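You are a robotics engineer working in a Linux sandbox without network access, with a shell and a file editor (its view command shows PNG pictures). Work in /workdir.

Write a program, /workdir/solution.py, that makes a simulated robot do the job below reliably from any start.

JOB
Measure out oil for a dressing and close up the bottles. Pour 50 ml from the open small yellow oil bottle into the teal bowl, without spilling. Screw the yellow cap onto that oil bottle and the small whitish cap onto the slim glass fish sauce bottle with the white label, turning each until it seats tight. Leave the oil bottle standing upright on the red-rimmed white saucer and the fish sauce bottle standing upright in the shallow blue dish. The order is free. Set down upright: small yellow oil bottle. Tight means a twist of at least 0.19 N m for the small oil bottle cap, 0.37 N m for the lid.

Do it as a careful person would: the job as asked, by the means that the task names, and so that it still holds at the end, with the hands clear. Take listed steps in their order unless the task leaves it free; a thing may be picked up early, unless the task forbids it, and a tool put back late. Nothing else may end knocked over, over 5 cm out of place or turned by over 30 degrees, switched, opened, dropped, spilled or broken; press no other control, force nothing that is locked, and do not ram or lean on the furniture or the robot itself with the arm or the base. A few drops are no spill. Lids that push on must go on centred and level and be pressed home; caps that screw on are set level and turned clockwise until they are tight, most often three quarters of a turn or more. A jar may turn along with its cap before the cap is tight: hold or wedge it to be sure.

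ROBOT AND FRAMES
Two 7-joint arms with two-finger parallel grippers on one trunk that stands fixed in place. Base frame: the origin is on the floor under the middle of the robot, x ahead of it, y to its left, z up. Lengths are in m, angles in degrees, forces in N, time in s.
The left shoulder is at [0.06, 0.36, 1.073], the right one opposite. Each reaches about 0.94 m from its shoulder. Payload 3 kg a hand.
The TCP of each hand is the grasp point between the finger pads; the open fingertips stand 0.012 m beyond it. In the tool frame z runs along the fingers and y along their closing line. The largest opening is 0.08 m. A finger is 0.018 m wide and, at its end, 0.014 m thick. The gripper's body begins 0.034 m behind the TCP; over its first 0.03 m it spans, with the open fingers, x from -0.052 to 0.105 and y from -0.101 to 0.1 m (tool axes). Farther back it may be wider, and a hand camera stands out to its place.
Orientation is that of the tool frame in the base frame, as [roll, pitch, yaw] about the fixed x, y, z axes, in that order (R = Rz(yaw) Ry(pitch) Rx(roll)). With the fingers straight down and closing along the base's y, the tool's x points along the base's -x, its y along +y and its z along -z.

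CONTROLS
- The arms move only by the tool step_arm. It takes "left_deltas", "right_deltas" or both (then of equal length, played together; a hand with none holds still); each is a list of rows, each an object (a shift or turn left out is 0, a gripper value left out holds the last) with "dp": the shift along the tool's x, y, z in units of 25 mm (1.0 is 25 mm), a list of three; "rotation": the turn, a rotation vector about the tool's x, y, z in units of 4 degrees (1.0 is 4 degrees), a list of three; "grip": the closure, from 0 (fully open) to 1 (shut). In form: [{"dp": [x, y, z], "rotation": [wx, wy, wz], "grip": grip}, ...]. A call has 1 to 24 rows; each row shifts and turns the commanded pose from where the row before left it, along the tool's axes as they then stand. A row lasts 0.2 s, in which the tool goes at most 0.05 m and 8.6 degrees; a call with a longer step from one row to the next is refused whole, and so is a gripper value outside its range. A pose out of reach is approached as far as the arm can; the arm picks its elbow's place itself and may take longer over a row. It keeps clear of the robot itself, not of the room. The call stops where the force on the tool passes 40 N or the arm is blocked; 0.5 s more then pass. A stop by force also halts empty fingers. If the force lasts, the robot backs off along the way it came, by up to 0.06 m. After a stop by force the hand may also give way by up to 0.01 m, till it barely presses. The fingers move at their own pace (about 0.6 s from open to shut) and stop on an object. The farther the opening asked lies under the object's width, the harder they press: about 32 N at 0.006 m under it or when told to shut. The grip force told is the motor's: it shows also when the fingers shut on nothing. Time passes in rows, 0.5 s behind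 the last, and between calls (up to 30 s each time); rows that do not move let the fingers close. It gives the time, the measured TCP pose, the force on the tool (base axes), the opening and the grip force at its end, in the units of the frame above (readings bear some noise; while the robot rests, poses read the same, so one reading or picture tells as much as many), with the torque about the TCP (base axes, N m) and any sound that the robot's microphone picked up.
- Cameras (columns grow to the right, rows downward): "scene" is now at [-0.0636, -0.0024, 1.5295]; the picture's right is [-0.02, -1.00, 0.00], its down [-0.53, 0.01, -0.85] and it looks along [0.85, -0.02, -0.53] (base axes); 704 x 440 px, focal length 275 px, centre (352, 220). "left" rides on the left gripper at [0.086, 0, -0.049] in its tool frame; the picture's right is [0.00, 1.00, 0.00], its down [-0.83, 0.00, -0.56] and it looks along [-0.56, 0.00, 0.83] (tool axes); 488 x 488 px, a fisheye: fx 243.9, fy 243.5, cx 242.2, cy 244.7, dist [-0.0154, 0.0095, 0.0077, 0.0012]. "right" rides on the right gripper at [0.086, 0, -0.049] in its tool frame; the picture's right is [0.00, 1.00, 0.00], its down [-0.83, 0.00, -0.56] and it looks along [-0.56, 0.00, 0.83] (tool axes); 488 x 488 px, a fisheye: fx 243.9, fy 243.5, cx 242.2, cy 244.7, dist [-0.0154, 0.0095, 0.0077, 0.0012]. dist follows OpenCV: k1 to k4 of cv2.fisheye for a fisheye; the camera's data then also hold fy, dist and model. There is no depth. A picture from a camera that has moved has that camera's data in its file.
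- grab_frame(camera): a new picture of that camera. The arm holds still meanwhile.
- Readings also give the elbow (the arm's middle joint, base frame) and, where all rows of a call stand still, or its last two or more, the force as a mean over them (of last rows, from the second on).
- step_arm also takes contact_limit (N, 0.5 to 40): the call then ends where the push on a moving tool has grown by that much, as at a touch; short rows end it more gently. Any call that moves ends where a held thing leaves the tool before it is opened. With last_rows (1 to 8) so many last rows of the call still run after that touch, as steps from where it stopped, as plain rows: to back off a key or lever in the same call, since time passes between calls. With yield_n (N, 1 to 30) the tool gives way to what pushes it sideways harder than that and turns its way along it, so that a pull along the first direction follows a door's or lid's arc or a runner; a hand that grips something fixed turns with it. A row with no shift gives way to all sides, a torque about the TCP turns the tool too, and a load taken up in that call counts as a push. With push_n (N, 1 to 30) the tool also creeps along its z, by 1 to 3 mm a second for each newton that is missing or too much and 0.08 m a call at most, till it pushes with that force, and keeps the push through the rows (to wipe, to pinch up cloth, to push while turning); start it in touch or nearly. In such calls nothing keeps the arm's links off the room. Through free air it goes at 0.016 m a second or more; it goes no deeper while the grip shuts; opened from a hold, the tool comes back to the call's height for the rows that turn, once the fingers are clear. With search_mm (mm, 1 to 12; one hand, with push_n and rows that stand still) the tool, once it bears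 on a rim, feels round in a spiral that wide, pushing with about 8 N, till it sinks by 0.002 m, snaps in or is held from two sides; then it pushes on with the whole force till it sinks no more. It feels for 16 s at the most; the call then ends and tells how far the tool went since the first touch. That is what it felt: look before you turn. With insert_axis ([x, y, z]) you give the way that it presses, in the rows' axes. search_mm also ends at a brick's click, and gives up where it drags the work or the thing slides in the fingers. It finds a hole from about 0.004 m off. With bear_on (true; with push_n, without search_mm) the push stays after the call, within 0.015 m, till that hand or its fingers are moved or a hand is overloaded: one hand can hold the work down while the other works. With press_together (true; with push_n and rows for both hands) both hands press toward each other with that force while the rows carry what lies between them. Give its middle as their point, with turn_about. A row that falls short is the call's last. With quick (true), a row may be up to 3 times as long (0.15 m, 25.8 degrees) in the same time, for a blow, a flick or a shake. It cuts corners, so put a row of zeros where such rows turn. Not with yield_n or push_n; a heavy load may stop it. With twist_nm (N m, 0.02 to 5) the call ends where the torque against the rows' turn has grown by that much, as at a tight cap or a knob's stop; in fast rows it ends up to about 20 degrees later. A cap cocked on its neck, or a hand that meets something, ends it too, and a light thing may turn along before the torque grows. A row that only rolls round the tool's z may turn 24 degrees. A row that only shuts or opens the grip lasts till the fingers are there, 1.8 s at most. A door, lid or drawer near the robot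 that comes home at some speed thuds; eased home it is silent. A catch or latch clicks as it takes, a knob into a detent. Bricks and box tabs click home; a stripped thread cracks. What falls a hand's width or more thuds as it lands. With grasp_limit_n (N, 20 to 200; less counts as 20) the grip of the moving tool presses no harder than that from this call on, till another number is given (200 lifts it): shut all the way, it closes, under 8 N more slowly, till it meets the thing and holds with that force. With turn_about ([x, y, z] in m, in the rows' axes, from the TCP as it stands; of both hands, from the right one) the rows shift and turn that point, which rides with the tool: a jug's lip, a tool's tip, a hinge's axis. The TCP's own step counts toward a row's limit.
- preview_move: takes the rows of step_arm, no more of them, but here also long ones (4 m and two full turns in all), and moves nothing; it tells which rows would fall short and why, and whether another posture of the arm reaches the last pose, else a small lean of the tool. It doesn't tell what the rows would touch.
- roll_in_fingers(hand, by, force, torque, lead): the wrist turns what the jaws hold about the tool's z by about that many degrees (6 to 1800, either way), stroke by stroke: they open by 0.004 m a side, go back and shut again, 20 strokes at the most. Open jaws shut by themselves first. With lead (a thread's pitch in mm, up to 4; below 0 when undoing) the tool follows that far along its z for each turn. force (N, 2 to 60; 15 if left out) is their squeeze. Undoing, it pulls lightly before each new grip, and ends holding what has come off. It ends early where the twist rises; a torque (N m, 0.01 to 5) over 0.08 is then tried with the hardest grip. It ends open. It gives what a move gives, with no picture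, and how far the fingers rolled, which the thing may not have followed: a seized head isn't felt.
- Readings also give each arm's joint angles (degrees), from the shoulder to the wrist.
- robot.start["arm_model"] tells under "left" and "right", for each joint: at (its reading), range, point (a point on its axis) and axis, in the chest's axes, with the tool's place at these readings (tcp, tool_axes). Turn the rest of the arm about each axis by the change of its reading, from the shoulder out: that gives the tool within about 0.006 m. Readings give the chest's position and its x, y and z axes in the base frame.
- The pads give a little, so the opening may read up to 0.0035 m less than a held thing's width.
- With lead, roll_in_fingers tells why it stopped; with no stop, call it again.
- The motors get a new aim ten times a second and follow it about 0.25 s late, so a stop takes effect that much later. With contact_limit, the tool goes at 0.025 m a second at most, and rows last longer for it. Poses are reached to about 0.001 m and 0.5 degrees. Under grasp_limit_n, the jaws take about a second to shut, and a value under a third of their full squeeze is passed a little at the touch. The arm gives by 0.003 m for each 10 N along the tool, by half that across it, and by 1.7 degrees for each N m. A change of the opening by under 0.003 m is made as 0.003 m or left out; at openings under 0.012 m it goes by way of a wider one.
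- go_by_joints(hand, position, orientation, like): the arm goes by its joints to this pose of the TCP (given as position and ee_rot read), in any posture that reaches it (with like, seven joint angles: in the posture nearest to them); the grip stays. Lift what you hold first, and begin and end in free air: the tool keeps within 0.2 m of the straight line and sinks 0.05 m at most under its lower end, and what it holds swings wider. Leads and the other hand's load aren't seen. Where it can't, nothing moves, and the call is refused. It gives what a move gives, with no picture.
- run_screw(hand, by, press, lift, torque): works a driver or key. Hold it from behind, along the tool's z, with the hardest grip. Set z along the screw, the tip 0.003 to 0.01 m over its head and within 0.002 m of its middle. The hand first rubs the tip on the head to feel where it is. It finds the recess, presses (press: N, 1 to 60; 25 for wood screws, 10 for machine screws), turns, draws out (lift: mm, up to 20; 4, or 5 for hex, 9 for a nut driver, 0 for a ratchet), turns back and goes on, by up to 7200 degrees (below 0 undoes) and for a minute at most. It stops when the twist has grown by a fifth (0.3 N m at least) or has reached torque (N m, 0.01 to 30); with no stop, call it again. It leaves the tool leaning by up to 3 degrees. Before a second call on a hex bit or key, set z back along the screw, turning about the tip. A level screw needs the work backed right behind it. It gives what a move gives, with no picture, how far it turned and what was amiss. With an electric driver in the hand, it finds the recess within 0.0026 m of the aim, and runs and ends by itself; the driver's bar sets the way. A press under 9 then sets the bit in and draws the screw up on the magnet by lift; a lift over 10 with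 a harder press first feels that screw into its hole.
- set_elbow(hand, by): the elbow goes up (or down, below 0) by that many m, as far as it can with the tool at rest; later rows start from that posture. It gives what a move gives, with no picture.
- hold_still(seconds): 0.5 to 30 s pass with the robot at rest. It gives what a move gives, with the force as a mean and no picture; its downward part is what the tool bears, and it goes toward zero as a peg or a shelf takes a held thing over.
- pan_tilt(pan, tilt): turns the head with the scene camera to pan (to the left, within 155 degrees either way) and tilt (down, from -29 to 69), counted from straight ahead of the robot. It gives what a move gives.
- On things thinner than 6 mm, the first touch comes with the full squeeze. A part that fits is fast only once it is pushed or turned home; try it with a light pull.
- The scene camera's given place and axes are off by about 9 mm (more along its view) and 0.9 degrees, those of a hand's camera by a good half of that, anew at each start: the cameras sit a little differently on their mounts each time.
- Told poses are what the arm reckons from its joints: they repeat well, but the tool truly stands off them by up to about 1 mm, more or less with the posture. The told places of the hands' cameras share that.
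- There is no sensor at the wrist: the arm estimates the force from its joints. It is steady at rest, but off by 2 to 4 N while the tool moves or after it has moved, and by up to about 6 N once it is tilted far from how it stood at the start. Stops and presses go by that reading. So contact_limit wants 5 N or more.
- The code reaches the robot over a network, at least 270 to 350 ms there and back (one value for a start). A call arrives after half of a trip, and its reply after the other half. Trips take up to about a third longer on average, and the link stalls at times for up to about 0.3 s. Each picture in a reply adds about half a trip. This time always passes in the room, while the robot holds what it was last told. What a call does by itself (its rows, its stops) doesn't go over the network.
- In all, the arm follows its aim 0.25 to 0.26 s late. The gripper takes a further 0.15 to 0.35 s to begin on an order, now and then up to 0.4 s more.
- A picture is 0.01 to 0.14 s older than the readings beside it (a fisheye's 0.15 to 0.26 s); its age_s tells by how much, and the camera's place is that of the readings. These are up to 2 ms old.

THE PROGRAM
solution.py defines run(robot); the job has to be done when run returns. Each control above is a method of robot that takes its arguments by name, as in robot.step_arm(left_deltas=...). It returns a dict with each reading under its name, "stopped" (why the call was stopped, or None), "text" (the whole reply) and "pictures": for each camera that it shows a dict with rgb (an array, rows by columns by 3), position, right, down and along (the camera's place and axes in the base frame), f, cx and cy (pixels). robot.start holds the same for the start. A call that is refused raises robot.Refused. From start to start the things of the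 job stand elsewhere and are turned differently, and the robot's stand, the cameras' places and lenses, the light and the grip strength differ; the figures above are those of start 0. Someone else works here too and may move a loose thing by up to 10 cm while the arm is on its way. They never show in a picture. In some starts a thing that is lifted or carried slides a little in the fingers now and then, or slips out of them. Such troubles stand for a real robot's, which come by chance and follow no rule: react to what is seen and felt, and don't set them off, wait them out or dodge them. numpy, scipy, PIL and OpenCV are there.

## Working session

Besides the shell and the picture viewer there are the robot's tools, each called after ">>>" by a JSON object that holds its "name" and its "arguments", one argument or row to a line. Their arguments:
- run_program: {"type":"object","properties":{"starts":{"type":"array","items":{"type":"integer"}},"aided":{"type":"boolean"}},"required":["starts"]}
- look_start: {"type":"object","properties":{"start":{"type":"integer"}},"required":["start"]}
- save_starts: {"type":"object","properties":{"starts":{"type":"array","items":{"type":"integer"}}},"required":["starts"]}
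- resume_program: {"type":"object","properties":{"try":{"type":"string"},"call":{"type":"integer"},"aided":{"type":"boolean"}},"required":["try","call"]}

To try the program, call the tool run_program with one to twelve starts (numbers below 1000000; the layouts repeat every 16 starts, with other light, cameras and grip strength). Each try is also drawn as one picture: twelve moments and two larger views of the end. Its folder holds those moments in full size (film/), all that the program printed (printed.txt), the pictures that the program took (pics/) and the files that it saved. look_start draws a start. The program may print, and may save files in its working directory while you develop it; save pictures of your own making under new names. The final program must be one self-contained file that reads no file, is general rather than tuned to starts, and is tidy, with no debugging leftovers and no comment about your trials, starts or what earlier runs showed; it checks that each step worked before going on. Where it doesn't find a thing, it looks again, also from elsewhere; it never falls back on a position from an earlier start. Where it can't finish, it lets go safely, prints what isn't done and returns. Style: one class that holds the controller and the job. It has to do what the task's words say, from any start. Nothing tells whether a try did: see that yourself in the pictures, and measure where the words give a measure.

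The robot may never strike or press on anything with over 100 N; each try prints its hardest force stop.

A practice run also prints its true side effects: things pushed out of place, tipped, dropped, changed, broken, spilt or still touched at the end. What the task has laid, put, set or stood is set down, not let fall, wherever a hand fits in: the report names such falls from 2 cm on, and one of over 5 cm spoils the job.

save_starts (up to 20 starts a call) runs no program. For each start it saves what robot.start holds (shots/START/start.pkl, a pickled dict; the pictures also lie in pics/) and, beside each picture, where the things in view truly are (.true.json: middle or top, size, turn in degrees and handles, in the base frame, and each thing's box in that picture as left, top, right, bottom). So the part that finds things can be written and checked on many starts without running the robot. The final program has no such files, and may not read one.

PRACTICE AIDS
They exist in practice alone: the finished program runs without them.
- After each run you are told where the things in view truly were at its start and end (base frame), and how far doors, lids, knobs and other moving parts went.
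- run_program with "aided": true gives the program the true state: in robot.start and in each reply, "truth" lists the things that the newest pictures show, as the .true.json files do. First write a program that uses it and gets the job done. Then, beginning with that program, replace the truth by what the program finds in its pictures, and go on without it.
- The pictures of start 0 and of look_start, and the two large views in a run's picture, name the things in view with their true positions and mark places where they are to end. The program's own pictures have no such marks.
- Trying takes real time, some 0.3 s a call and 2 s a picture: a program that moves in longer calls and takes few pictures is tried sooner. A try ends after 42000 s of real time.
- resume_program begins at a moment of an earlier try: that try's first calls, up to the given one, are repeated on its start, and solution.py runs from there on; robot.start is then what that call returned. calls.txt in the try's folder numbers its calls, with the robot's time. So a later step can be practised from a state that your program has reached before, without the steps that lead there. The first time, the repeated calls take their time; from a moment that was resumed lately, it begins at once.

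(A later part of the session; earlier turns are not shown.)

```bash
cd /workdir && cat src/i_steps.py src/g_ctl.py
```

```text
    # ------------------------------------------------------------ bottles

    def approach(self, name, grip):
        """Brings level fingers down before a thing, watching all the way, and finds its exact place."""
        hand = grip["hand"]
        self.swing(hand, grip["high"])
        self.ways_out[hand] = self.side_way(hand, self.places[name], grip["heading"], grip["height"])
        for pose in self.ways_out[hand][-2:0:-1]:
            self.watch()
            self.move(hand, [pose])
        self.watch()
        pic = self.locate(hand, name)
        self.ways_out[hand] = self.side_way(hand, self.places[name], grip["heading"], grip["height"])
        return pic

    def take(self, name, grip):
        """Grips the bottle before a hand from the side."""
        hand, heading, height = grip["hand"], grip["heading"], grip["height"]
        self.move(hand, [side_pose(self.places[name], heading, LOOK_AT if name == "sauce" else height, 0.05)], 0.02)
        self.locate(hand, name)
        self.move(hand, [side_pose(self.places[name], heading, height, back) for back in (0.045, 0.003)], 0.015)
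        self.grip(hand, name, height)

    def set_down(self, name, grip, foot, heading):
        """Lowers a bottle till it stands at a place, lets go, and sees that it is upright there."""
        hand, height = grip["hand"], grip["height"]
        position, tool = side_pose(foot, heading, height)
        self.move(hand, [(position + (LIFT[name] - DISH_BOTTOM) * UP, tool)], 0.015)
        reached = self.lower(hand, position[2] - 0.005, 7)
        self.places[name] = foot
        self.ways_out[hand] = self.side_way(hand, foot, heading, reached - foot[2])
        self.open(hand)
        self.move(hand, [side_pose(foot, heading, reached - foot[2], 0.05)], 0.015)

    def put_back(self, name, grip, way):
        """Takes a bottle that is still held back along its way, and sets it down where it was taken."""
        if self.holding[grip["hand"]]:
            self.move_back(grip["hand"], way, 0.02)
            self.set_down(name, grip, self.places[name], grip["heading"])

    def lifted_route(self, plan):
        """A plan's route, starting right over where the hand has gripped."""
        position, tool = self.pose(plan["hand"])
        return [(at_height(position, plan["route"][0][0][2]), tool)] + plan["route"][1:]

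    def convey(self, name, plan, stretches):
        """Moves a bottle along stretches of a way, checking on the other things and on its lie in the fingers after each."""
        hand = plan["hand"]

        def lie():
            foot, axis, share = oil_bottle_in_hand(in_tool_frame(self.view(hand), self.offsets[hand]), plan["height"])
            return foot + 0.17 * axis, share

        gripped, clear = lie() if name == "oil" else (None, 0.0)
        for stretch in stretches:
            self.move(hand, stretch, 0.02)
            self.watch()
            if clear > 0.35:
                shoulder, share = lie()
                slide, _, lean = abs(shoulder - gripped)
                if share < 0.45 * clear or slide > 0.01 or lean > 0.005:
                    raise RuntimeError("the oil bottle slid in the fingers")

    def carry(self, name, plan):
        """Carries a bottle to a free spot or onto its dish."""
        hand, target, onto = plan["hand"], plan["target"], plan["onto"]
        if onto:
            self.approach(onto, dict(plan, heading=plan["end"], high=plan["end_high"]))
            self.withdraw()
            target = self.places[onto] + DISH_BOTTOM * UP
        self.approach(name, plan)
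        self.take(name, plan)
        route = self.lifted_route(plan)
        try:
            self.convey(name, plan, [[pose] for pose in route])
        except RuntimeError:
            self.put_back(name, plan, route)
            raise
        if ("stand", name) not in self.to_do:
            self.to_do.append(("stand", name))
        self.set_down(name, plan, target, plan["end"])
        self.move(hand, self.ways_out[hand][:2])
        pic = self.locate(hand, name)
        if onto:
            middle, share = fit_place(without(pic, standing_balls(name, target)), onto, self.places[onto])
            if share < 0.25 or gap(middle, self.places[name]) > SHAPES[onto][1][0] - SHAPES[name][1][0] + 0.002:
                raise RuntimeError(f"the {TITLE[name]} doesn't stand in the middle of the {onto}")
            self.to_do.remove(("stand", name))

    # ------------------------------------------------------------ pouring

    def gauge(self, plan, height):
        """Reads the oil's volume in the standing bottle, and books what the last dip let out."""
        self.move(plan["hand"], [side_pose(self.places["oil"], plan["heading"], height, 0.045)], 0.02)
        level, contrast = oil_level(self.locate(plan["hand"], "oil"), self.places["oil"])
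        if contrast < 0.04:
            raise RuntimeError("the oil's level can't be read")
        volume = oil_volume(level)
        if self.before_dip:
            self.poured, self.before_dip = self.poured + self.before_dip - volume, None
        return volume

    def dip(self, plan, volume, amount):
        """Takes the oil bottle, tilts it over the bowl for as long as an amount needs, and puts it back."""
        hand, tilts = plan["hand"], dip_tilts(volume, amount)
        tilted = partial(pouring_pose, self.places["bowl"], plan["facing"], plan["direction"])
        self.take("oil", plan)
        route = self.lifted_route(plan)
        leaning = [tilted(tilt) for tilt in np.linspace(0, tilts[0], 17)]
        try:
            self.convey("oil", plan, [route[:1], route[1:] + leaning[:1], leaning[1:]])
            self.before_dip, self.dips = volume, self.dips + 1
            self.follow(hand, [tilted(tilt) for tilt in tilts[1:]])
        finally:
            self.put_back("oil", plan, route + leaning)

    def pour(self, name, plan):
        """Pours in dips of shrinking size, reading the bottle's level after each."""
        level, _ = oil_level(self.approach(name, plan), self.places[name])
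        height = np.clip(level - 0.046, 0.09, LOOK_AT + 0.01)
        while True:
            volume = self.gauge(plan, height)
            lacking = WANTED - self.poured
            if lacking < 2.5:
                break
            if self.dips >= 8:
                raise RuntimeError("the oil doesn't run as it should")
            self.dip(plan, volume, min(lacking - 1.2, 0.64 * lacking + 1.5))
        self.to_do.remove(("pour", name))

    # ------------------------------------------------------------ caps

    def pick_cap(self, cap, hand, heading):
        """Grips a cap from above."""
        way = self.top_way(hand, self.places[cap] + CAP_GRIP * UP, down_axes(heading))
        self.swing(hand, inverse(self.arms[hand], DOWN_POSTURE[None], way[-1][0][None], way[-1][1][None], 25, 0.0)[0][0])
        self.ways_out[hand] = way
        self.watch()
        self.move(hand, way[1:2])
        self.watch()
        self.locate(hand, cap)
        self.move(hand, [(self.places[cap] + (CAP_GRIP + 0.03) * UP, down_axes(heading))])
        self.locate(hand, cap)
        self.grip_cap(cap, hand, heading, 0.02)

    def grip_cap(self, cap, hand, heading, play):
        """Brings the fingers round a cap on the worktop, with so much play, and shuts them."""
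        self.open(hand, 2 * RADIUS[cap] + play)
        self.move(hand, [(self.places[cap] + CAP_GRIP * UP, down_axes(heading))], 0.015)
        self.ways_out[hand] = self.top_way(hand, *self.pose(hand))
        self.grip(hand, cap)

    def shift_cap(self, cap, plan):
        """Takes a cap out of the way, to a free spot."""
        hand = plan["hand"]
        self.pick_cap(cap, hand, plan["heading"])
        way = self.cap_way(hand, cap, plan["heading"], plan["target"])
        try:
            self.move(hand, way, 0.03)
        except RuntimeError:
            if self.holding[hand]:
                self.move_back(hand, way, 0.03)
            raise
        finally:
            self.lay_down(cap, hand)

    def lay_down(self, cap, hand):
        """Lowers a cap that is still held onto the worktop."""
        if self.holding[hand]:
            self.lower(hand, COUNTER + CAP_GRIP - 0.002, 6)
            self.places[cap] = at_height(self.pose(hand)[0], COUNTER)
            self.ways_out[hand] = self.top_way(hand, *self.pose(hand))

    def seat_cap(self, name, hand):
        """Sights the bottle's mouth from two sides and lowers the cap over it, feeling for it if need be."""
        def rim_at(rise, pic):
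            slide = cap_slide(in_tool_frame(pic, self.offsets[hand]), CAP[name])
            return self.screwing_pose(hand, name, self.places[name], 0, rise + max(slide, 0))

        for roll in (90, 0):
            self.move(hand, [self.screwing_pose(hand, name, self.places[name], roll, 0.022)])
            pic = self.view(hand)
            self.places[name] = self.places[name] + neck_shift(pic, name, self.places[name])
        self.move(hand, [rim_at(0.008, pic)], 0.01)
        if self.lower(hand, rim_at(-SEATED - 0.003, pic)[0][2], 6) > rim_at(-0.005, pic)[0][2]:
            self.call("step_arm", **{hand + "_deltas": [{}] * 3}, push_n=8, search_mm=6)
            if self.pose(hand)[0][2] > rim_at(-0.005, self.view(hand))[0][2]:
                raise RuntimeError(f"the {CAP[name]} didn't go over the bottle's mouth")
        self.check_hold(hand)

    def put_cap_on(self, name, plan):
        """Centres a cap in the fingers by a second grip, and brings it onto its bottle; if that fails, back to where it lay."""
        hand, cap = plan["hand"], CAP[name]
        self.pick_cap(cap, hand, plan["heading"])
        self.grip_cap(cap, hand, plan["heading"] - 90, 0.014)
        way = self.cap_way(hand, cap, plan["heading"] - 90, seat(name, self.places[name]))
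        try:
            self.move(hand, way, 0.03)
            self.seat_cap(name, hand)
        except RuntimeError:
            if self.holding[hand]:
                position, tool = self.pose(hand)
                self.move(hand, [(position + 0.02 * UP, tool)])
                self.move_back(hand, way + [self.screwing_pose(hand, name, self.places[name], 0, 0.022)], 0.03)
                self.lay_down(cap, hand)
            raise
        del self.places[cap]
        self.caps_on.add(name)

    def tighten(self, name, hand):
        """Turns a cap in strokes till it twice resists a good deal more than the twist that counts as tight."""
        rolled = turned = 0.0

        def regrip(roll):
            self.ways_out[hand] = self.top_way(hand, *self.pose(hand))
            self.open(hand, 2 * RADIUS[CAP[name]] + 0.011)
            self.roll(hand, roll - rolled, 20)
            self.ways_out[hand] = self.top_way(hand, *self.pose(hand))
            self.move(hand, [self.screwing_pose(hand, name, self.places[name], roll, -SEATED)])
            self.grip(hand, CAP[name])

        resisted = False
        for _ in range(8):
            regrip(0)
            stroke = dict(angle=70, step=5) if resisted else dict(angle=230, step=9.6, push_n=8)
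            rolled, stopped = self.roll(hand, **stroke, twist_nm=TIGHT[name] + (0.12 if turned < 450 else 0.03))
            self.ways_out[hand] = self.top_way(hand, *self.pose(hand))
            turned += rolled
            before, resisted = resisted, "torque" in (stopped or "")
            if before and resisted and rolled < 30:
                if turned > 140:
                    return
                regrip(200)                      # fast so soon, it is cocked: undo it and start again
                rolled = 200 + self.roll(hand, -200, 9.6)[0]
                turned, resisted = 0.0, False
        raise RuntimeError(f"the {CAP[name]} doesn't get tight")

    def cap(self, name, plan):
        """Holds a bottle with one hand and screws its cap on with the other."""
        hand = plan["hand"]
        self.approach(name, plan["grip"])
        self.take(name, plan["grip"])
        if name in self.caps_on:
            pose = self.screwing_pose(hand, name, self.places[name], 0, -SEATED)
            way = self.top_way(hand, *pose)
            self.ways_out[hand] = way
            self.open(hand, 2 * RADIUS[CAP[name]] + 0.011)
            self.move(hand, way[::-1] + [pose])
        else:
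            self.put_cap_on(name, plan)
        self.tighten(name, hand)
        self.to_do.remove(("cap", name))

    # ------------------------------------------------------------ the whole job

    def due(self):
        """For each bottle's next part of the job, if its things have been found, the planner."""
        planners = {}
        for name in CAP:
            part = next((part for part in self.to_do if part[1] == name), None)
            if part and self.tries[part] < 9:
                needed, planner = {
                    "pour": ("bowl", partial(self.plan_pour)),
                    "cap": (CAP[name], partial(self.plan_capping, name)),
                    "stand": (STAND[name], partial(self.plan_carry, name, self.places.get(STAND[name]), STAND[name]))}[part[0]]
                if not {*CAP, needed, "saucer"} & self.missing:
                    planners[part] = planner
        return planners

    def next_step(self):
        """The plan for a step that is due and has room, or for one that makes room."""
        planners = sorted(self.due().items(), key=lambda item: item[0] != self.at_hand)
        best = dict(rating=0.0)
        for part, planner in planners:
            best = max(best, dict(planner(), part=part), key=lambda plan: plan["rating"])
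            if best["rating"] > (0.35 if part == self.at_hand else 0.7):
                break
        floor = 1.7 * best["rating"]
        for part, planner in planners:
            plan = floor < 0.6 and self.tries[part] < 5 and self.plan_clearing(planner, part[1], floor)
            if plan:
                best, floor = dict(plan, part=part), plan["rating"]
        if "step" not in best:
            raise RuntimeError(f"not found: {', '.join(sorted(self.missing))}" if self.missing else "no way to go on")
        self.at_hand = best["part"]
        self.tries[self.at_hand] += 1
        return best

    def run(self):
        idle = 0
        while idle < 3:
            idle += 1
            try:
                self.withdraw()
                if not self.to_do or self.bumps > 2:
                    break
                self.survey()
                plan = self.next_step()
                idle = 0
                plan["step"](plan["name"], plan)
            except RuntimeError as trouble:
                print(f"Trouble: {trouble}.")
        print(f"About {self.poured:.0f} ml of oil are in the bowl.")
        for job, name in self.to_do:
            print("Not done:", {"pour": "pouring the oil", "cap": f"screwing the cap tight on the {TITLE[name]}",
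                                "stand": f"standing the {TITLE[name]} on the {STAND[name]}"}[job])


def run(robot):
    Job(robot).run()
    # ------------------------------------------------------------ controller

    def call(self, control, **arguments):
        try:
            reply = getattr(self.robot, control)(**arguments)
        except self.robot.Refused as refusal:
            raise RuntimeError(f"{control} was refused: {refusal}") from None
        self.state.update(reply)
        return reply

    def pose(self, hand):
        tool = Rotation.from_euler("xyz", self.state[hand + "_ee_rot"], degrees=True).as_matrix()
        return np.array(self.state[hand + "_position"]), tool

    def angles(self, hand):
        return np.array(self.state[hand + "_joint angles"])

    def opening(self, hand):
        return self.state[hand + "_gripper_width"]

    def is_empty(self, hand):
        return self.opening(hand) < 0.015 or self.state[hand + "_finger_force"] < 9

    def follow(self, hand, poses, **options):
        """Leads a hand through poses, one to a row. Returns why it was stopped, or None."""
        for first in range(0, len(poses), 24):
            path = [self.pose(hand)] + poses[first:first + 24]
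            rows = [dict(dp=(a[1].T @ (b[0] - a[0]) / 0.025).tolist(), rotation=(turn_between(a[1], b[1]) / 4).tolist())
                    for a, b in zip(path, path[1:])]
            stopped = self.call("step_arm", **{hand + "_deltas": rows}, **options)["stopped"]
            if stopped:
                return stopped
        return None

    def legs(self, hand, poses, step, angle):
        """The way from where a hand is through the poses, in steps of at most that length and angle."""
        path = []
        for a, b in zip([self.pose(hand)] + poses, poses):
            size = max(np.linalg.norm(b[0] - a[0]) / step, np.linalg.norm(turn_between(a[1], b[1])) / angle)
            path += between(a, b, max(1, int(np.ceil(size))))
        return path

    def off_by(self, hand, pose):
        """How far a hand is from a pose; a degree counts as 2 mm."""
        position, tool = self.pose(hand)
        return max(np.linalg.norm(position - pose[0]), 0.002 * np.linalg.norm(turn_between(tool, pose[1])))

    def move(self, hand, poses, step=0.035, angle=7.5):
        """Moves a hand through free air along the poses, and checks that it got there with what it holds."""
        stopped = self.follow(hand, self.legs(hand, poses, step, angle))
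        if not stopped and self.off_by(hand, poses[-1]) > 0.002:
            stopped = self.follow(hand, self.legs(hand, poses[-1:], step, angle))
        self.check_hold(hand)
        if stopped or self.off_by(hand, poses[-1]) > 0.006:
            self.bumps += bool(stopped)
            raise RuntimeError(f"the {hand} hand didn't get where it should: {stopped or 'out of reach'}")

    def move_back(self, hand, way, step):
        """Takes a hand back to the start of a way, from wherever along it the hand is."""
        fine = spaced(way, 4)
        passed = (int(np.argmin([self.off_by(hand, pose) for pose in fine])) + 3) // 4
        self.move(hand, way[:max(passed, 1)][::-1], step)

    def lower(self, hand, z, force):
        """Lowers a hand slowly to a height, or till it bears on something with that force. Returns its height."""
        for _ in range(4):
            position, tool = self.pose(hand)
            self.follow(hand, self.legs(hand, [(at_height(position, z), tool)], 0.002, 1), contact_limit=force)
            reached = self.pose(hand)[0][2]
            if reached < z + 0.009 or reached > position[2] - 0.002:
                break
        return reached

    def roll(self, hand, angle, step, **options):
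        """Rolls a hand clockwise about its fingers. Returns how far it went, and why it was stopped or None."""
        count, before = max(1, int(np.ceil(abs(angle) / step))), self.angles(hand)[6]
        rows = [dict(rotation=[0.0, 0.0, float(angle / count / 4)])] * count
        stopped = self.call("step_arm", **{hand + "_deltas": rows}, **options)["stopped"]
        return np.copysign(self.angles(hand)[6] - before, angle), stopped

    def swing(self, hand, angles):
        """Takes an arm by its joints to another posture."""
        self.ways_out[hand] = []
        tcp, tool, _, _ = forward(self.arms[hand], angles[None])
        with warnings.catch_warnings():
            warnings.simplefilter("ignore")      # level fingers lie on the Euler angles' pole
            orientation = Rotation.from_matrix(tool[0]).as_euler("xyz", degrees=True)
        stopped = self.call("go_by_joints", hand=hand, position=tcp[0].tolist(), orientation=orientation.tolist(),
                            like=angles.tolist())["stopped"]
        if stopped:
            raise RuntimeError(f"the {hand} arm was stopped: {stopped}")

    def open(self, hand, width=0.08):
        """Opens a hand; off a bottle in stages, so that no pad drags it along."""
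        stages = self.opening(hand) + np.array([0.004, 0.009, 0.016, 0.028] if self.holding[hand] in CAP else [])
        self.call("step_arm", **{hand + "_deltas": [dict(grip=1 - float(w) / 0.08) for w in (*stages[stages < width], width)]})
        self.holding[hand] = None

    def grip(self, hand, name, height=0.0):
        """Shuts a hand on a thing at a height, and checks that it is about as wide there as it should be."""
        width = 2 * np.interp(height, *SHAPES[name])
        rows = [dict(grip=1 - SHUT_TO.get(name, 0) / 0.08), {}, {}]
        self.call("step_arm", **{hand + "_deltas": rows}, grasp_limit_n=GRIP_FORCE[name])
        if self.is_empty(hand) or not 0.72 * width < self.opening(hand) < width + 0.005:
            raise RuntimeError(f"the {hand} hand missed the {TITLE[name]}")
        self.holding[hand] = name

    def check_hold(self, hand):
        """Checks that a hand still has what it took; if not, the thing has to be looked for below."""
        name = self.holding[hand]
        if name and self.is_empty(hand):
            position, tool = self.pose(hand)
            below = at_height(position, COUNTER)
            self.open(hand)
            self.places[name] = below
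            self.missing.add(name)
            self.ways_out[hand] = (self.side_way(hand, below, heading_of(tool[:, 2]), position[2] - COUNTER) if name in CAP
                                   else self.top_way(hand, position, tool))
            raise RuntimeError(f"the {TITLE[name]} slipped out of the {hand} hand")

    def withdraw(self):
        """Lets go and takes the hands to rest, one that works from above first."""
        for hand in sorted(self.ways_out, key=lambda hand: self.pose(hand)[1][2, 2]):
            position, tool = self.pose(hand)
            width = 0.08 if tool[2, 2] > -0.7 else 2 * RADIUS[self.holding[hand] or "oil cap"] + 0.01
            if self.holding[hand] or self.opening(hand) < width - 0.01:
                self.open(hand, width)
            way = [pose for pose in self.ways_out[hand] if pose[0][2] > position[2] - 0.02]
            if way:
                self.move(hand, [(at_height(place, max(place[2], position[2])), axes) for place, axes in way])
            self.swing(hand, self.rests[hand])
            if self.opening(hand) < 0.075:
                self.open(hand)
            del self.ways_out[hand]
```

```bash
cd /workdir && cat src/f_job.py src/d_oil.py
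```

```text
# ---------------------------------------------------------------- the job

class Job:
    """Measures out the oil, caps both bottles and stands them on their dishes.

    Every step starts and ends with both hands empty and at rest. A step that meets trouble raises
    RuntimeError, lets go on its way out, and is planned anew after a fresh look round.
    """

    def __init__(self, robot):
        self.robot = robot
        self.state = dict(robot.start)
        self.arms = {hand: arm_model(robot.start, hand) for hand in HANDS}
        pictures = robot.start["pictures"]
        self.casts = {camera: colour_cast(raw) for camera, raw in pictures.items()}
        self.offsets = {hand: camera_offset(pictures[hand], self.opening(hand))[0] for hand in HANDS}
        self.scene_turn = np.zeros(3)            # how far the scene camera's axes are off
        self.inward, self.edge = None, None      # the worktop's front edge
        self.rests = {}                          # each arm's joint angles at rest
        self.ways_out = {}                       # for each hand at work, the poses that lead it clear
        self.holding = dict.fromkeys(HANDS)
        self.places = {}                         # the foot of each thing on the worktop
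        self.missing = set(SHAPES)               # things that have to be looked for everywhere
        self.moves = Counter()                   # how often each thing seemed to have been moved
        self.caps_on = set()                     # bottles that wear their cap, tight or not
        self.tries = Counter()                   # how many steps were spent on each part of the job
        self.bumps = 0                           # how often a move through free air was stopped
        self.at_hand = None                      # the part that the last step was for
        self.poured, self.dips = 0.0, 0
        self.before_dip = None                   # the oil's volume before a dip that is not yet measured
        self.to_do = [("pour", "oil"), ("cap", "oil"), ("stand", "oil"), ("cap", "sauce"), ("stand", "sauce")]

    # ------------------------------------------------------------ planning
    # A rating tells how much room a motion leaves, to things and to the joints' limits:
    # 1 and more is ample, 0 and less is none.

    def depth(self, place):
        """How far a place lies behind the worktop's front edge."""
        return place @ self.inward - self.edge

    def but(self, *names):
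        return {name: place for name, place in self.places.items() if name not in names}

    def resting_balls(self, hand):
        return arm_balls(self.arms[hand], self.rests[hand][None])[0]

    def rest_pose(self, hand):
        tcp, tool, _, _ = forward(self.arms[hand], self.rests[hand][None])
        return tcp[0], tool[0]

    def choose_rests(self):
        """Rest postures: high before the worktop, well apart, the cameras facing the things."""
        middle = np.mean(list(self.places.values()), 0)
        for hand, side in zip(HANDS, (1, -1)):
            arm = self.arms[hand]
            position = at_height(arm["point"][1] + 0.4 * towards(heading_of(self.inward) + 8 * side), HOVER + 0.03)
            tool = down_axes(heading_of(middle - position), 18)
            self.rests[hand] = inverse(arm, DOWN_POSTURE[None], position[None], tool[None], 40, 0.0)[0][0]

    def room(self, balls, places):
        """Least distance from each row of balls to the things and to what stands behind, beside and over them."""
        saucer = self.places["saucer"]
        where = np.stack([self.depth(balls[..., :3]), (balls[..., :3] - saucer) @ np.cross(UP, self.inward),
                          balls[..., 2] - COUNTER], -1)
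        blocks = [([FREE_DEPTH, -9, 0], [9, -0.125, 0.29]),
                  ([max(FREE_DEPTH, self.depth(saucer) + 0.1), -0.125, 0], [9, 9, 0.29]),
                  ([FREE_DEPTH + 0.03, 0.125, 0], [9, 9, 0.42]),
                  ([0.21, 0.22, 0], [9, 9, 0.12]),
                  ([0.04, 0.31, 0], [9, 9, 0.35]),
                  ([0.28, -9, 0.53], [9, 9, 9])]
        apart = [np.linalg.norm(where - np.clip(where, low, high), axis=-1) for low, high in blocks]
        return np.minimum((np.min(apart, 0) - balls[..., 3]).min(1), room_to_things(balls, places))

    def rate_postures(self, hand, angles, places, others=None):
        balls = arm_balls(self.arms[hand], angles)
        others = np.vstack([TRUNK_BALLS, self.resting_balls(OTHER[hand]) if others is None else others])
        body = balls[:, 4:]
        above = np.hypot(np.minimum(self.depth(body[..., :3]) + 0.02, 0), np.maximum(body[..., 2] - COUNTER, 0))
        return np.min([self.room(balls, places) / 0.03, room_to_balls(balls, others) / 0.04,
                       ((above - body[..., 3]).min(1) - 0.004) / 0.006], 0)

    def rate(self, hand, angles, paths, places, others=None, load=None, onto=None, fresh=False):
        """Ratings of paths that are followed from the given joint angles, and the angles at their ends.

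        A load is a carried bottle, which may come near the thing named by onto. With fresh, the
        angles only suggest the kind of posture for the first pose.
        """
        ratings = np.full(len(paths), 1.6)
        angles = np.array(np.broadcast_to(angles, (len(paths), 7)))
        for k in range(len(paths[0]) if paths else 0):
            live = np.flatnonzero(ratings > 0)
            if not len(live):
                break
            tcp, tool = (np.array([paths[i][k][part] for i in live]) for part in (0, 1))
            steps, swivel = (25, 0.0) if fresh and k == 0 else (8, 1.0)
            angles[live], margin = inverse(self.arms[hand], angles[live], tcp, tool, steps, swivel)
            found = [ratings[live], (margin - 4) / 16, self.rate_postures(hand, angles[live], places, others)]
            if load:
                around = {name: place for name, place in places.items() if name != onto}
                found.append(self.room(carried(bottle_balls(load), tcp, tool), around) / 0.015)
            ratings[live] = np.min(found, 0)
        return ratings, angles

    def rate_swing(self, hand, angles, places, others=None):
        """Ratings of the ways by joints between these angles and the rest posture."""
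        postures = [angles + share * (self.rests[hand] - angles) for share in (0.15, 0.3, 0.5, 0.7, 0.85)]
        return np.min([self.rate_postures(hand, posture, places, others) for posture in postures], 0) - 0.5

    def side_way(self, hand, foot, heading, height):
        """The way out of a side grip: back, up, and toward the worktop's edge."""
        position, tool = side_pose(foot, heading, height, STAND_OFF)
        above = at_height(position, HOVER)
        front = above - self.inward * max(min(self.depth(above) - 0.05, gap(above, self.arms[hand]["point"][1]) - 0.52), 0)
        way = [position, at_height(position, COUNTER + LOOK_AT), at_height(0.8 * above + 0.2 * front, HOVER - 0.16),
               at_height((above + front) / 2, HOVER - 0.07), front]
        return [(position, tool) for position in way]

    def rate_side_ways(self, hand, angles, foot, headings, height, places, others=None, fresh=False):
        """Ratings of the ways from side grips to rest, and the joint angles at the grips and high up."""
        grips = [side_pose(foot, heading, height) for heading in headings]
        at_grip, low = self.rate(hand, angles, [[grip] for grip in grips], places, others, fresh=fresh)
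        ways = [self.side_way(hand, foot, heading, height) for heading in headings]
        on_way, high = self.rate(hand, low, ways, places)
        return np.min([at_grip, on_way, self.rate_swing(hand, high, places)], 0), low, high

    def side_grips(self, hand, foot, height, places, others=None):
        """The ways to grip a bottle from the side, best first."""
        headings = np.repeat(heading_of(self.inward) + np.arange(-100, 101, 10), len(SIDE_POSTURES))
        seeds = np.tile(SIDE_POSTURES, (len(headings) // len(SIDE_POSTURES), 1))
        ratings, low, high = self.rate_side_ways(hand, seeds, foot, headings, height, places, others, fresh=True)
        return [dict(rating=ratings[i], hand=hand, heading=headings[i], height=height, angles=low[i], high=high[i])
                for i in np.argsort(-ratings) if ratings[i] > 0]

    def routes(self, start, end, lift):
        """Ways for a hand with a bottle from one pose to over another, each with what speaks against it."""
        for rise, bend, cost in ((lift, 0, 0), (lift, 0.07, 0.15), (0.095, 0, 0.3), (0.095, 0.1, 0.4), (0.21, 0, 0.7)):
            z = max(start[0][2] + rise, end[0][2])
            middle = between(start, end, 2)[0]
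            middle = middle[0] - bend * self.inward, middle[1]
            yield [(at_height(position, z), tool) for position, tool in (start, middle, end)], cost

    def plan_carry(self, name, target, onto=None):
        """The best way to carry a bottle to a place with one hand."""
        source, places, height, best = self.places[name], self.but(name), CARRY_AT[name], NO_PLAN
        for hand in HANDS:
            ends = self.side_grips(hand, target, height, places)[:8]
            grips = self.side_grips(hand, source, height, places)[:8] if ends else []
            options = [dict(grip, route=route, end=end["heading"], cost=cost + abs(end["heading"] - grip["heading"]) / 400)
                       for grip in grips for end in ends if grip["angles"][4] * end["angles"][4] > 0
                       for route, cost in self.routes(side_pose(source, grip["heading"], height),
                                                      side_pose(target, end["heading"], height), LIFT[name])]
            if options:
                ratings, angles = self.rate(hand, [o["angles"] for o in options],
                                            [spaced(o["route"], 4) for o in options], places, load=name, onto=onto)
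                leaving, _, highs = self.rate_side_ways(hand, angles, target, [o["end"] for o in options], height, places)
                options = [dict(option, end_high=high) for option, high in zip(options, highs)]
                best = best_of([best] + rated(options, ratings, leaving))
        return dict(best, step=self.carry, name=name, target=target, onto=onto)

    def plan_pour(self):
        """The best way to take the oil bottle and tilt it over the bowl."""
        source, places, bowl, options = self.places["oil"], self.but("oil"), self.places["bowl"], []
        for hand in HANDS:
            grips = self.side_grips(hand, source, CARRY_AT["oil"], places)[:8]
            tilts = [dict(facing=facing, direction=facing + skew, angles=seed, rating=9, cost=abs(abs(skew) - 35) / 100)
                     for facing in heading_of(self.inward) + np.arange(-90, 91, 10) for skew in (-48, -35, -22, 22, 35, 48)
                     for seed in SIDE_POSTURES if any(seed[4] * grip["angles"][4] > 0 for grip in grips)]

            def rate_tilting(options, angles, fresh):
                paths = [[pouring_pose(bowl, o["facing"], o["direction"], tilt) for tilt in (0, 20, 35, 50, 63, 76, 89)]
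                         for o in options]
                return self.rate(hand, angles, paths, places, load="oil", onto="bowl", fresh=fresh)[0]

            if not tilts:
                continue
            tilts = sorted(rated(tilts, rate_tilting(tilts, [t["angles"] for t in tilts], True)), key=worth)[-14:]
            pairs = [dict(grip, facing=tilt["facing"], direction=tilt["direction"], route=route,
                          cost=tilt["cost"] + cost + gap(route[0][0], route[-1][0]) + abs(tilt["facing"] - grip["heading"]) / 400)
                     for grip in grips for tilt in tilts if grip["angles"][4] * tilt["angles"][4] > 0
                     for route, cost in self.routes(side_pose(source, grip["heading"], grip["height"]),
                                                    pouring_pose(bowl, tilt["facing"], tilt["direction"], 0), LIFT["oil"])]
            ratings, angles = self.rate(hand, [p["angles"] for p in pairs], [spaced(p["route"], 3) for p in pairs],
                                        places, load="oil")
            options += rated(pairs, ratings, rate_tilting(pairs, angles, False))
        return dict(best_of(options), step=self.pour, name="oil")

    def top_way(self, hand, position, tool):
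        """The way out of a grip from above: up, and on toward the shoulder as far as the reach demands."""
        shoulder, way = self.arms[hand]["point"][1], []
        for z, stretch in ((position[2] + 0.03, 9), (max(position[2] + 0.04, COUNTER + 0.13), 0.71), (COUNTER + 0.31, 0.7)):
            reach = np.sqrt(stretch ** 2 - (z + 0.207 - shoulder[2]) ** 2) + 0.088
            way.append((at_height(shoulder + (position - shoulder) * min(1, reach / gap(position, shoulder)), z), tool))
        return way

    def own_heading(self, hand, place):
        return heading_of(place - self.arms[hand]["point"][1])

    def screwing_pose(self, hand, name, foot, roll, rise=0.0):
        """Pose of a hand whose cap is so high over a bottle's mouth, rolled clockwise from where it is wound back."""
        return (foot + (HEIGHT[name] + CAP_GRIP + rise) * UP,
                down_axes(self.own_heading(hand, foot) + WOUND_BACK[hand] - roll))

    def cap_way(self, hand, cap, heading, target):
        """The way of a cap, from where a hand with this heading has gripped it to over a place."""
        end = self.own_heading(hand, target) + WOUND_BACK[hand] - 90
        up = self.top_way(hand, self.places[cap] + CAP_GRIP * UP, down_axes(heading))
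        down = self.top_way(hand, target + CAP_GRIP * UP, down_axes(end))[::-1]
        return up + [(up[-1][0] + share * (down[0][0] - up[-1][0]), down_axes(heading + share * (end - heading)))
                     for share in (0.33, 0.67)] + down

    def plan_pick(self, hand, cap, target, places, others=None):
        """The best way to pick up a cap and take it to a spot, or with a quarter turn that centres it to over a bottle."""
        source, to_bottle = self.places[cap], target[2] > COUNTER + 0.1
        headings, rolls = self.own_heading(hand, source) + np.arange(-105, 196, 15), (0, 30, 60, 90) if to_bottle else (0,)
        paths = [[(source + CAP_GRIP * UP, down_axes(heading - roll)) for roll in rolls] for heading in headings]
        ways_down = [self.top_way(hand, *path[0])[::-1] for path in paths]
        on_top, angles = self.rate(hand, DOWN_POSTURE, [way[:1] for way in ways_down], places, others, fresh=True)
        ways_on = [self.cap_way(hand, cap, heading - rolls[-1], target) for heading in headings]
        paths = [down[1:] + path + (on[:-2] if to_bottle else on + [(target + CAP_GRIP * UP, on[-1][1])])
                 for down, path, on in zip(ways_down, paths, ways_on)]
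        options = [dict(rating=9.0, heading=heading, cost=(headings[-1] - heading) / 1500) for heading in headings]
        return best_of(rated(options, on_top, self.rate_swing(hand, angles, places, others),
                             self.rate(hand, angles, paths, places, others)[0]))

    def free_spots(self, name):
        """Places near the front of the worktop where a thing can stand with room around it."""
        along = np.cross(UP, self.inward)
        spots = [(self.edge + depth) * self.inward + side * along + COUNTER * UP
                 for depth in np.arange(RADIUS[name] + 0.025, 0.2, 0.03)
                 for side in np.arange(self.places["dish"] @ along - 0.02, self.places["saucer"] @ along, 0.03)]
        return [spot for spot in spots
                if all(gap(spot, place) > RADIUS[name] + RADIUS[other] + 0.025 for other, place in self.but(name).items())]

    def plan_capping(self, name):
        """The best grips for holding a bottle and screwing its cap on, or the carry to a spot that suits both arms better."""
        here, places, best, options = self.places[name], self.but(name), NO_PLAN, []
        spots = [here] + self.free_spots(name)
        for hand in HANDS:
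            paths = [self.top_way(hand, *self.screwing_pose(hand, name, spot, 90, -SEATED))[::-1]
                     + [self.screwing_pose(hand, name, spot, roll, -SEATED) for roll in (45, 0, 60, 120, 180, 240)] for spot in spots]
            ratings, angles = self.rate(hand, DOWN_POSTURE, paths, places, TRUNK_BALLS, fresh=True)
            options += [dict(rating=rating, hand=hand, spot=spot, arm=arm_balls(self.arms[hand], a[None])[0, WRIST_BALLS:],
                             cost=0.0 if spot is here else 0.3 + gap(spot, here) / 2)
                        for rating, spot, a in zip(ratings, spots, angles)]
        for option in sorted(options, key=lambda o: o["cost"] - min(o["rating"], 1)):
            hand, holder, spot = option["hand"], OTHER[option["hand"]], option["spot"]

            def still_best(plan):
                option["rating"] = min(option["rating"], plan["rating"], 1.1)
                return option["rating"] > 0 and worth(option) > worth(best) + 0.05

            def pick_past(others):
                if CAP[name] not in places:
                    return dict(rating=9.0, cost=0.0)
                return self.plan_pick(hand, CAP[name], seat(name, spot), self.but(CAP[name]) | {name: spot}, others)

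            grips = self.side_grips(holder, spot, HOLD_AT[name], places, option["arm"])[:5] if still_best(option) else []
            if not grips or not still_best(grips[0]) or not still_best(pick_past(TRUNK_BALLS)):
                continue
            picks = [pick_past(arm_balls(self.arms[holder], grip["angles"][None])[0]) for grip in grips]
            pick = best_of([dict(pick, grip=grip, rating=min(pick["rating"], grip["rating"])) for pick, grip in zip(picks, grips)])
            if not still_best(pick):
                continue
            plan = dict(pick, step=self.cap, name=name, hand=hand) if spot is here else self.plan_carry(name, spot)
            if still_best(plan):
                best = dict(plan, rating=option["rating"], cost=option["cost"])
        return best

    def plan_move(self, thing, spot):
        """The best way to take a bottle or a cap to a free spot."""
        if thing in CAP:
            return self.plan_carry(thing, spot)
        picks = [dict(self.plan_pick(hand, thing, spot, self.but(thing)), hand=hand) for hand in HANDS]
        return dict(best_of(picks), step=self.shift_cap, name=thing, target=spot)

    def supposing(self, thing, spot, planner):
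        """The rating that a planner would come to if a thing stood at a spot, or were gone (None)."""
        places, self.places = self.places, self.but(thing) | ({} if spot is None else {thing: spot})
        rating = planner()["rating"]
        self.places = places
        return rating

    def roomy_spots(self, thing):
        """A few free spots, well apart, that are farthest from the other things."""
        spots = []
        for spot in sorted(self.free_spots(thing), key=lambda spot: gap(spot, self.places[thing]) / 5
                           - min(0.14, *(gap(spot, place) - RADIUS[other] for other, place in self.but(thing).items()))):
            if all(gap(spot, other) > 0.07 for other in spots + [self.places[thing]]):
                spots.append(spot)
        return spots[:8]

    def plan_clearing(self, planner, name, floor, further=True):
        """A move of a bottle or a cap after which a planner rates its step with the named thing over floor.

        With further, it may also be a move that only makes way for such a move.
        """
        best = dict(NO_PLAN, rating=floor)
        loose = {*CAP, *CAP.values()} & set(self.but(*self.missing))
        for thing in sorted(loose, key=lambda thing: (not thing.startswith(name), thing)):
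            at_most = 0.7 if thing == name else min(0.7, self.supposing(thing, None, planner) - 0.1)
            for spot in self.roomy_spots(thing) if (thing, planner.func) != (name, self.plan_capping) else []:
                onward = self.supposing(thing, spot, planner) if best["rating"] < at_most else 0
                if onward > best["rating"] + 0.05:
                    mover = partial(self.plan_move, thing, spot)
                    move = mover()
                    if further and move["rating"] < 0.35:
                        move = self.plan_clearing(mover, thing, max(move["rating"] + 0.2, 0), False) or move
                    best = max(best, dict(move, rating=min(move["rating"], onward)), key=lambda plan: plan["rating"])
        return best if "step" in best else None
def bore(height):
    """Inner radius of the oil bottle at a height."""
    return np.interp(height, *SHAPES["oil"]) - 0.0018


def oil_volume(level):
    """Millilitres in the upright oil bottle that is filled to a level."""
    return float(np.pi * np.mean(bore(np.linspace(0.002, level, 200)) ** 2) * (level - 0.002) * 1e6)


def kept_volume(tilt, head):
    """Millilitres in the tilted oil bottle when the oil stands so high over its lip."""
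    heights = np.linspace(0.002, HEIGHT["oil"], 300)
    radius, tilt = bore(heights), np.radians(np.atleast_1d(tilt))[:, None]
    surface = radius[-1] - (HEIGHT["oil"] - heights) / np.tan(tilt) - np.atleast_1d(head)[:, None] / np.sin(tilt)
    x = np.clip(surface / radius, -1, 1)
    return np.mean(radius ** 2 * (np.arccos(x) - x * np.sqrt(1 - x * x)), 1) * np.ptp(heights) * 1e6


def brim_tilt(volume, head=0.0):
    """Tilt in degrees at which so much oil stands that high over the bottle's lip."""
    tilts = np.arange(105.0, 40.0, -0.5)
    return float(np.interp(volume, kept_volume(tilts, head), tilts))


def outflow(volume, tilts):
    """Millilitres that run over the lip, as over a weir, while the bottle takes these tilts, one to a row."""
    heads, left = np.linspace(0, 0.03, 16), volume
    for tilt in np.interp(np.arange(0, len(tilts) - 1, 0.5), np.arange(len(tilts)), tilts):
        head = np.interp(left, kept_volume(tilt, heads), heads)
        left -= 0.69 * (max(head - 0.0025, 0) / 0.005) ** 2.18
    return volume - left


def dip_tilts(volume, amount):
    """Tilts, one to a row, that let an amount out of a bottle with this volume; no oil runs at the first and last."""
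    brim, steep = brim_tilt(volume), brim_tilt(volume, 0.012)

    def tilts(top, rows):
        return np.r_[np.linspace(brim - 8, top, 6), [top] * rows, top - np.array([3, 7, 11, 14])]

    rows = next((rows for rows in range(2, 15) if outflow(volume, tilts(steep, rows)) >= amount), 15)
    tops = np.linspace(brim, steep + 2, 24)
    return tilts(np.interp(amount, [outflow(volume, tilts(top, rows)) for top in tops], tops), rows)


def oil_level(pic, foot):
    """Height of the oil in the standing bottle, from the dark far rim of its surface, and that rim's contrast."""
    levels = np.arange(0.05, min(0.21, pic["position"][2] - foot[2]), 0.0001)
    radial = ring(np.zeros(3), 1.0, heading_of(foot - pic["position"]) + np.linspace(-70, 70, 61))[0]
    wall = foot + levels[:, None, None] * UP + bore(levels)[:, None, None] * radial
    dark = cv2.blur(sample(pic["dark"], project(pic, wall)), (5, 1))
    over_above = dark - np.max([np.roll(dark, -k, 0) for k in range(20, 60, 5)], 0)
    over_below = dark - np.roll(dark, 25, 0)
    contrast = np.quantile(over_above + np.minimum(over_above, over_below), 0.33, axis=1)
    rim = 25 + contrast[25:-60].argmax()
    near = np.arange(rim - 5, rim + 25)
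    fall = np.median(dark[near - 4] - dark[near + 4], 1)
    weight = np.clip(fall - 0.6 * fall.max(), 1e-9, None)
    return float(weight @ levels[near] / weight.sum()), float(contrast[rim])


def oil_bottle_in_hand(pic, height):
    """Foot and axis, in the tool frame, of the oil bottle that was gripped at a height, and the share of its outline found."""
    heights = np.r_[np.arange(0.135, 0.167, 0.002), np.arange(0.174, 0.206, 0.002)]

    def lie(x):
        axis = unit(np.array([0.1, x[0], x[1]]))
        return np.array([0.0, x[2], x[3]]) - (height + x[4]) * axis, axis

    def outline(x):
        return flanks(SHAPES["oil"], *lie(x), pic["position"], heights)

    x, share = fit_outline(pic, pic["yellow"], outline, [0, 0, 0, 0.003, 0], (24, 12, 6, 3), 0.1)
    return *lie(x), share


def pouring_pose(bowl, heading, direction, tilt):
    """Pose of a hand with this heading that tilts the oil bottle along a direction, to over the bowl."""
    lean = turn(tilt * towards(direction + 90))
    cos, sin = np.cos(np.radians(tilt)), np.sin(np.radians(tilt))
    reach = HEIGHT["oil"] - CARRY_AT["oil"]
    mouth = bowl - (0.018 + reach * (1 - sin)) * towards(direction)
    mouth += max(0.028 + HEIGHT["oil"] * cos + RADIUS["oil"] * sin, HEIGHT["bowl"] + 0.039) * UP
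    position, axes = side_pose(np.zeros(3), heading, -reach)
    return mouth + lean @ position, lean @ axes
```

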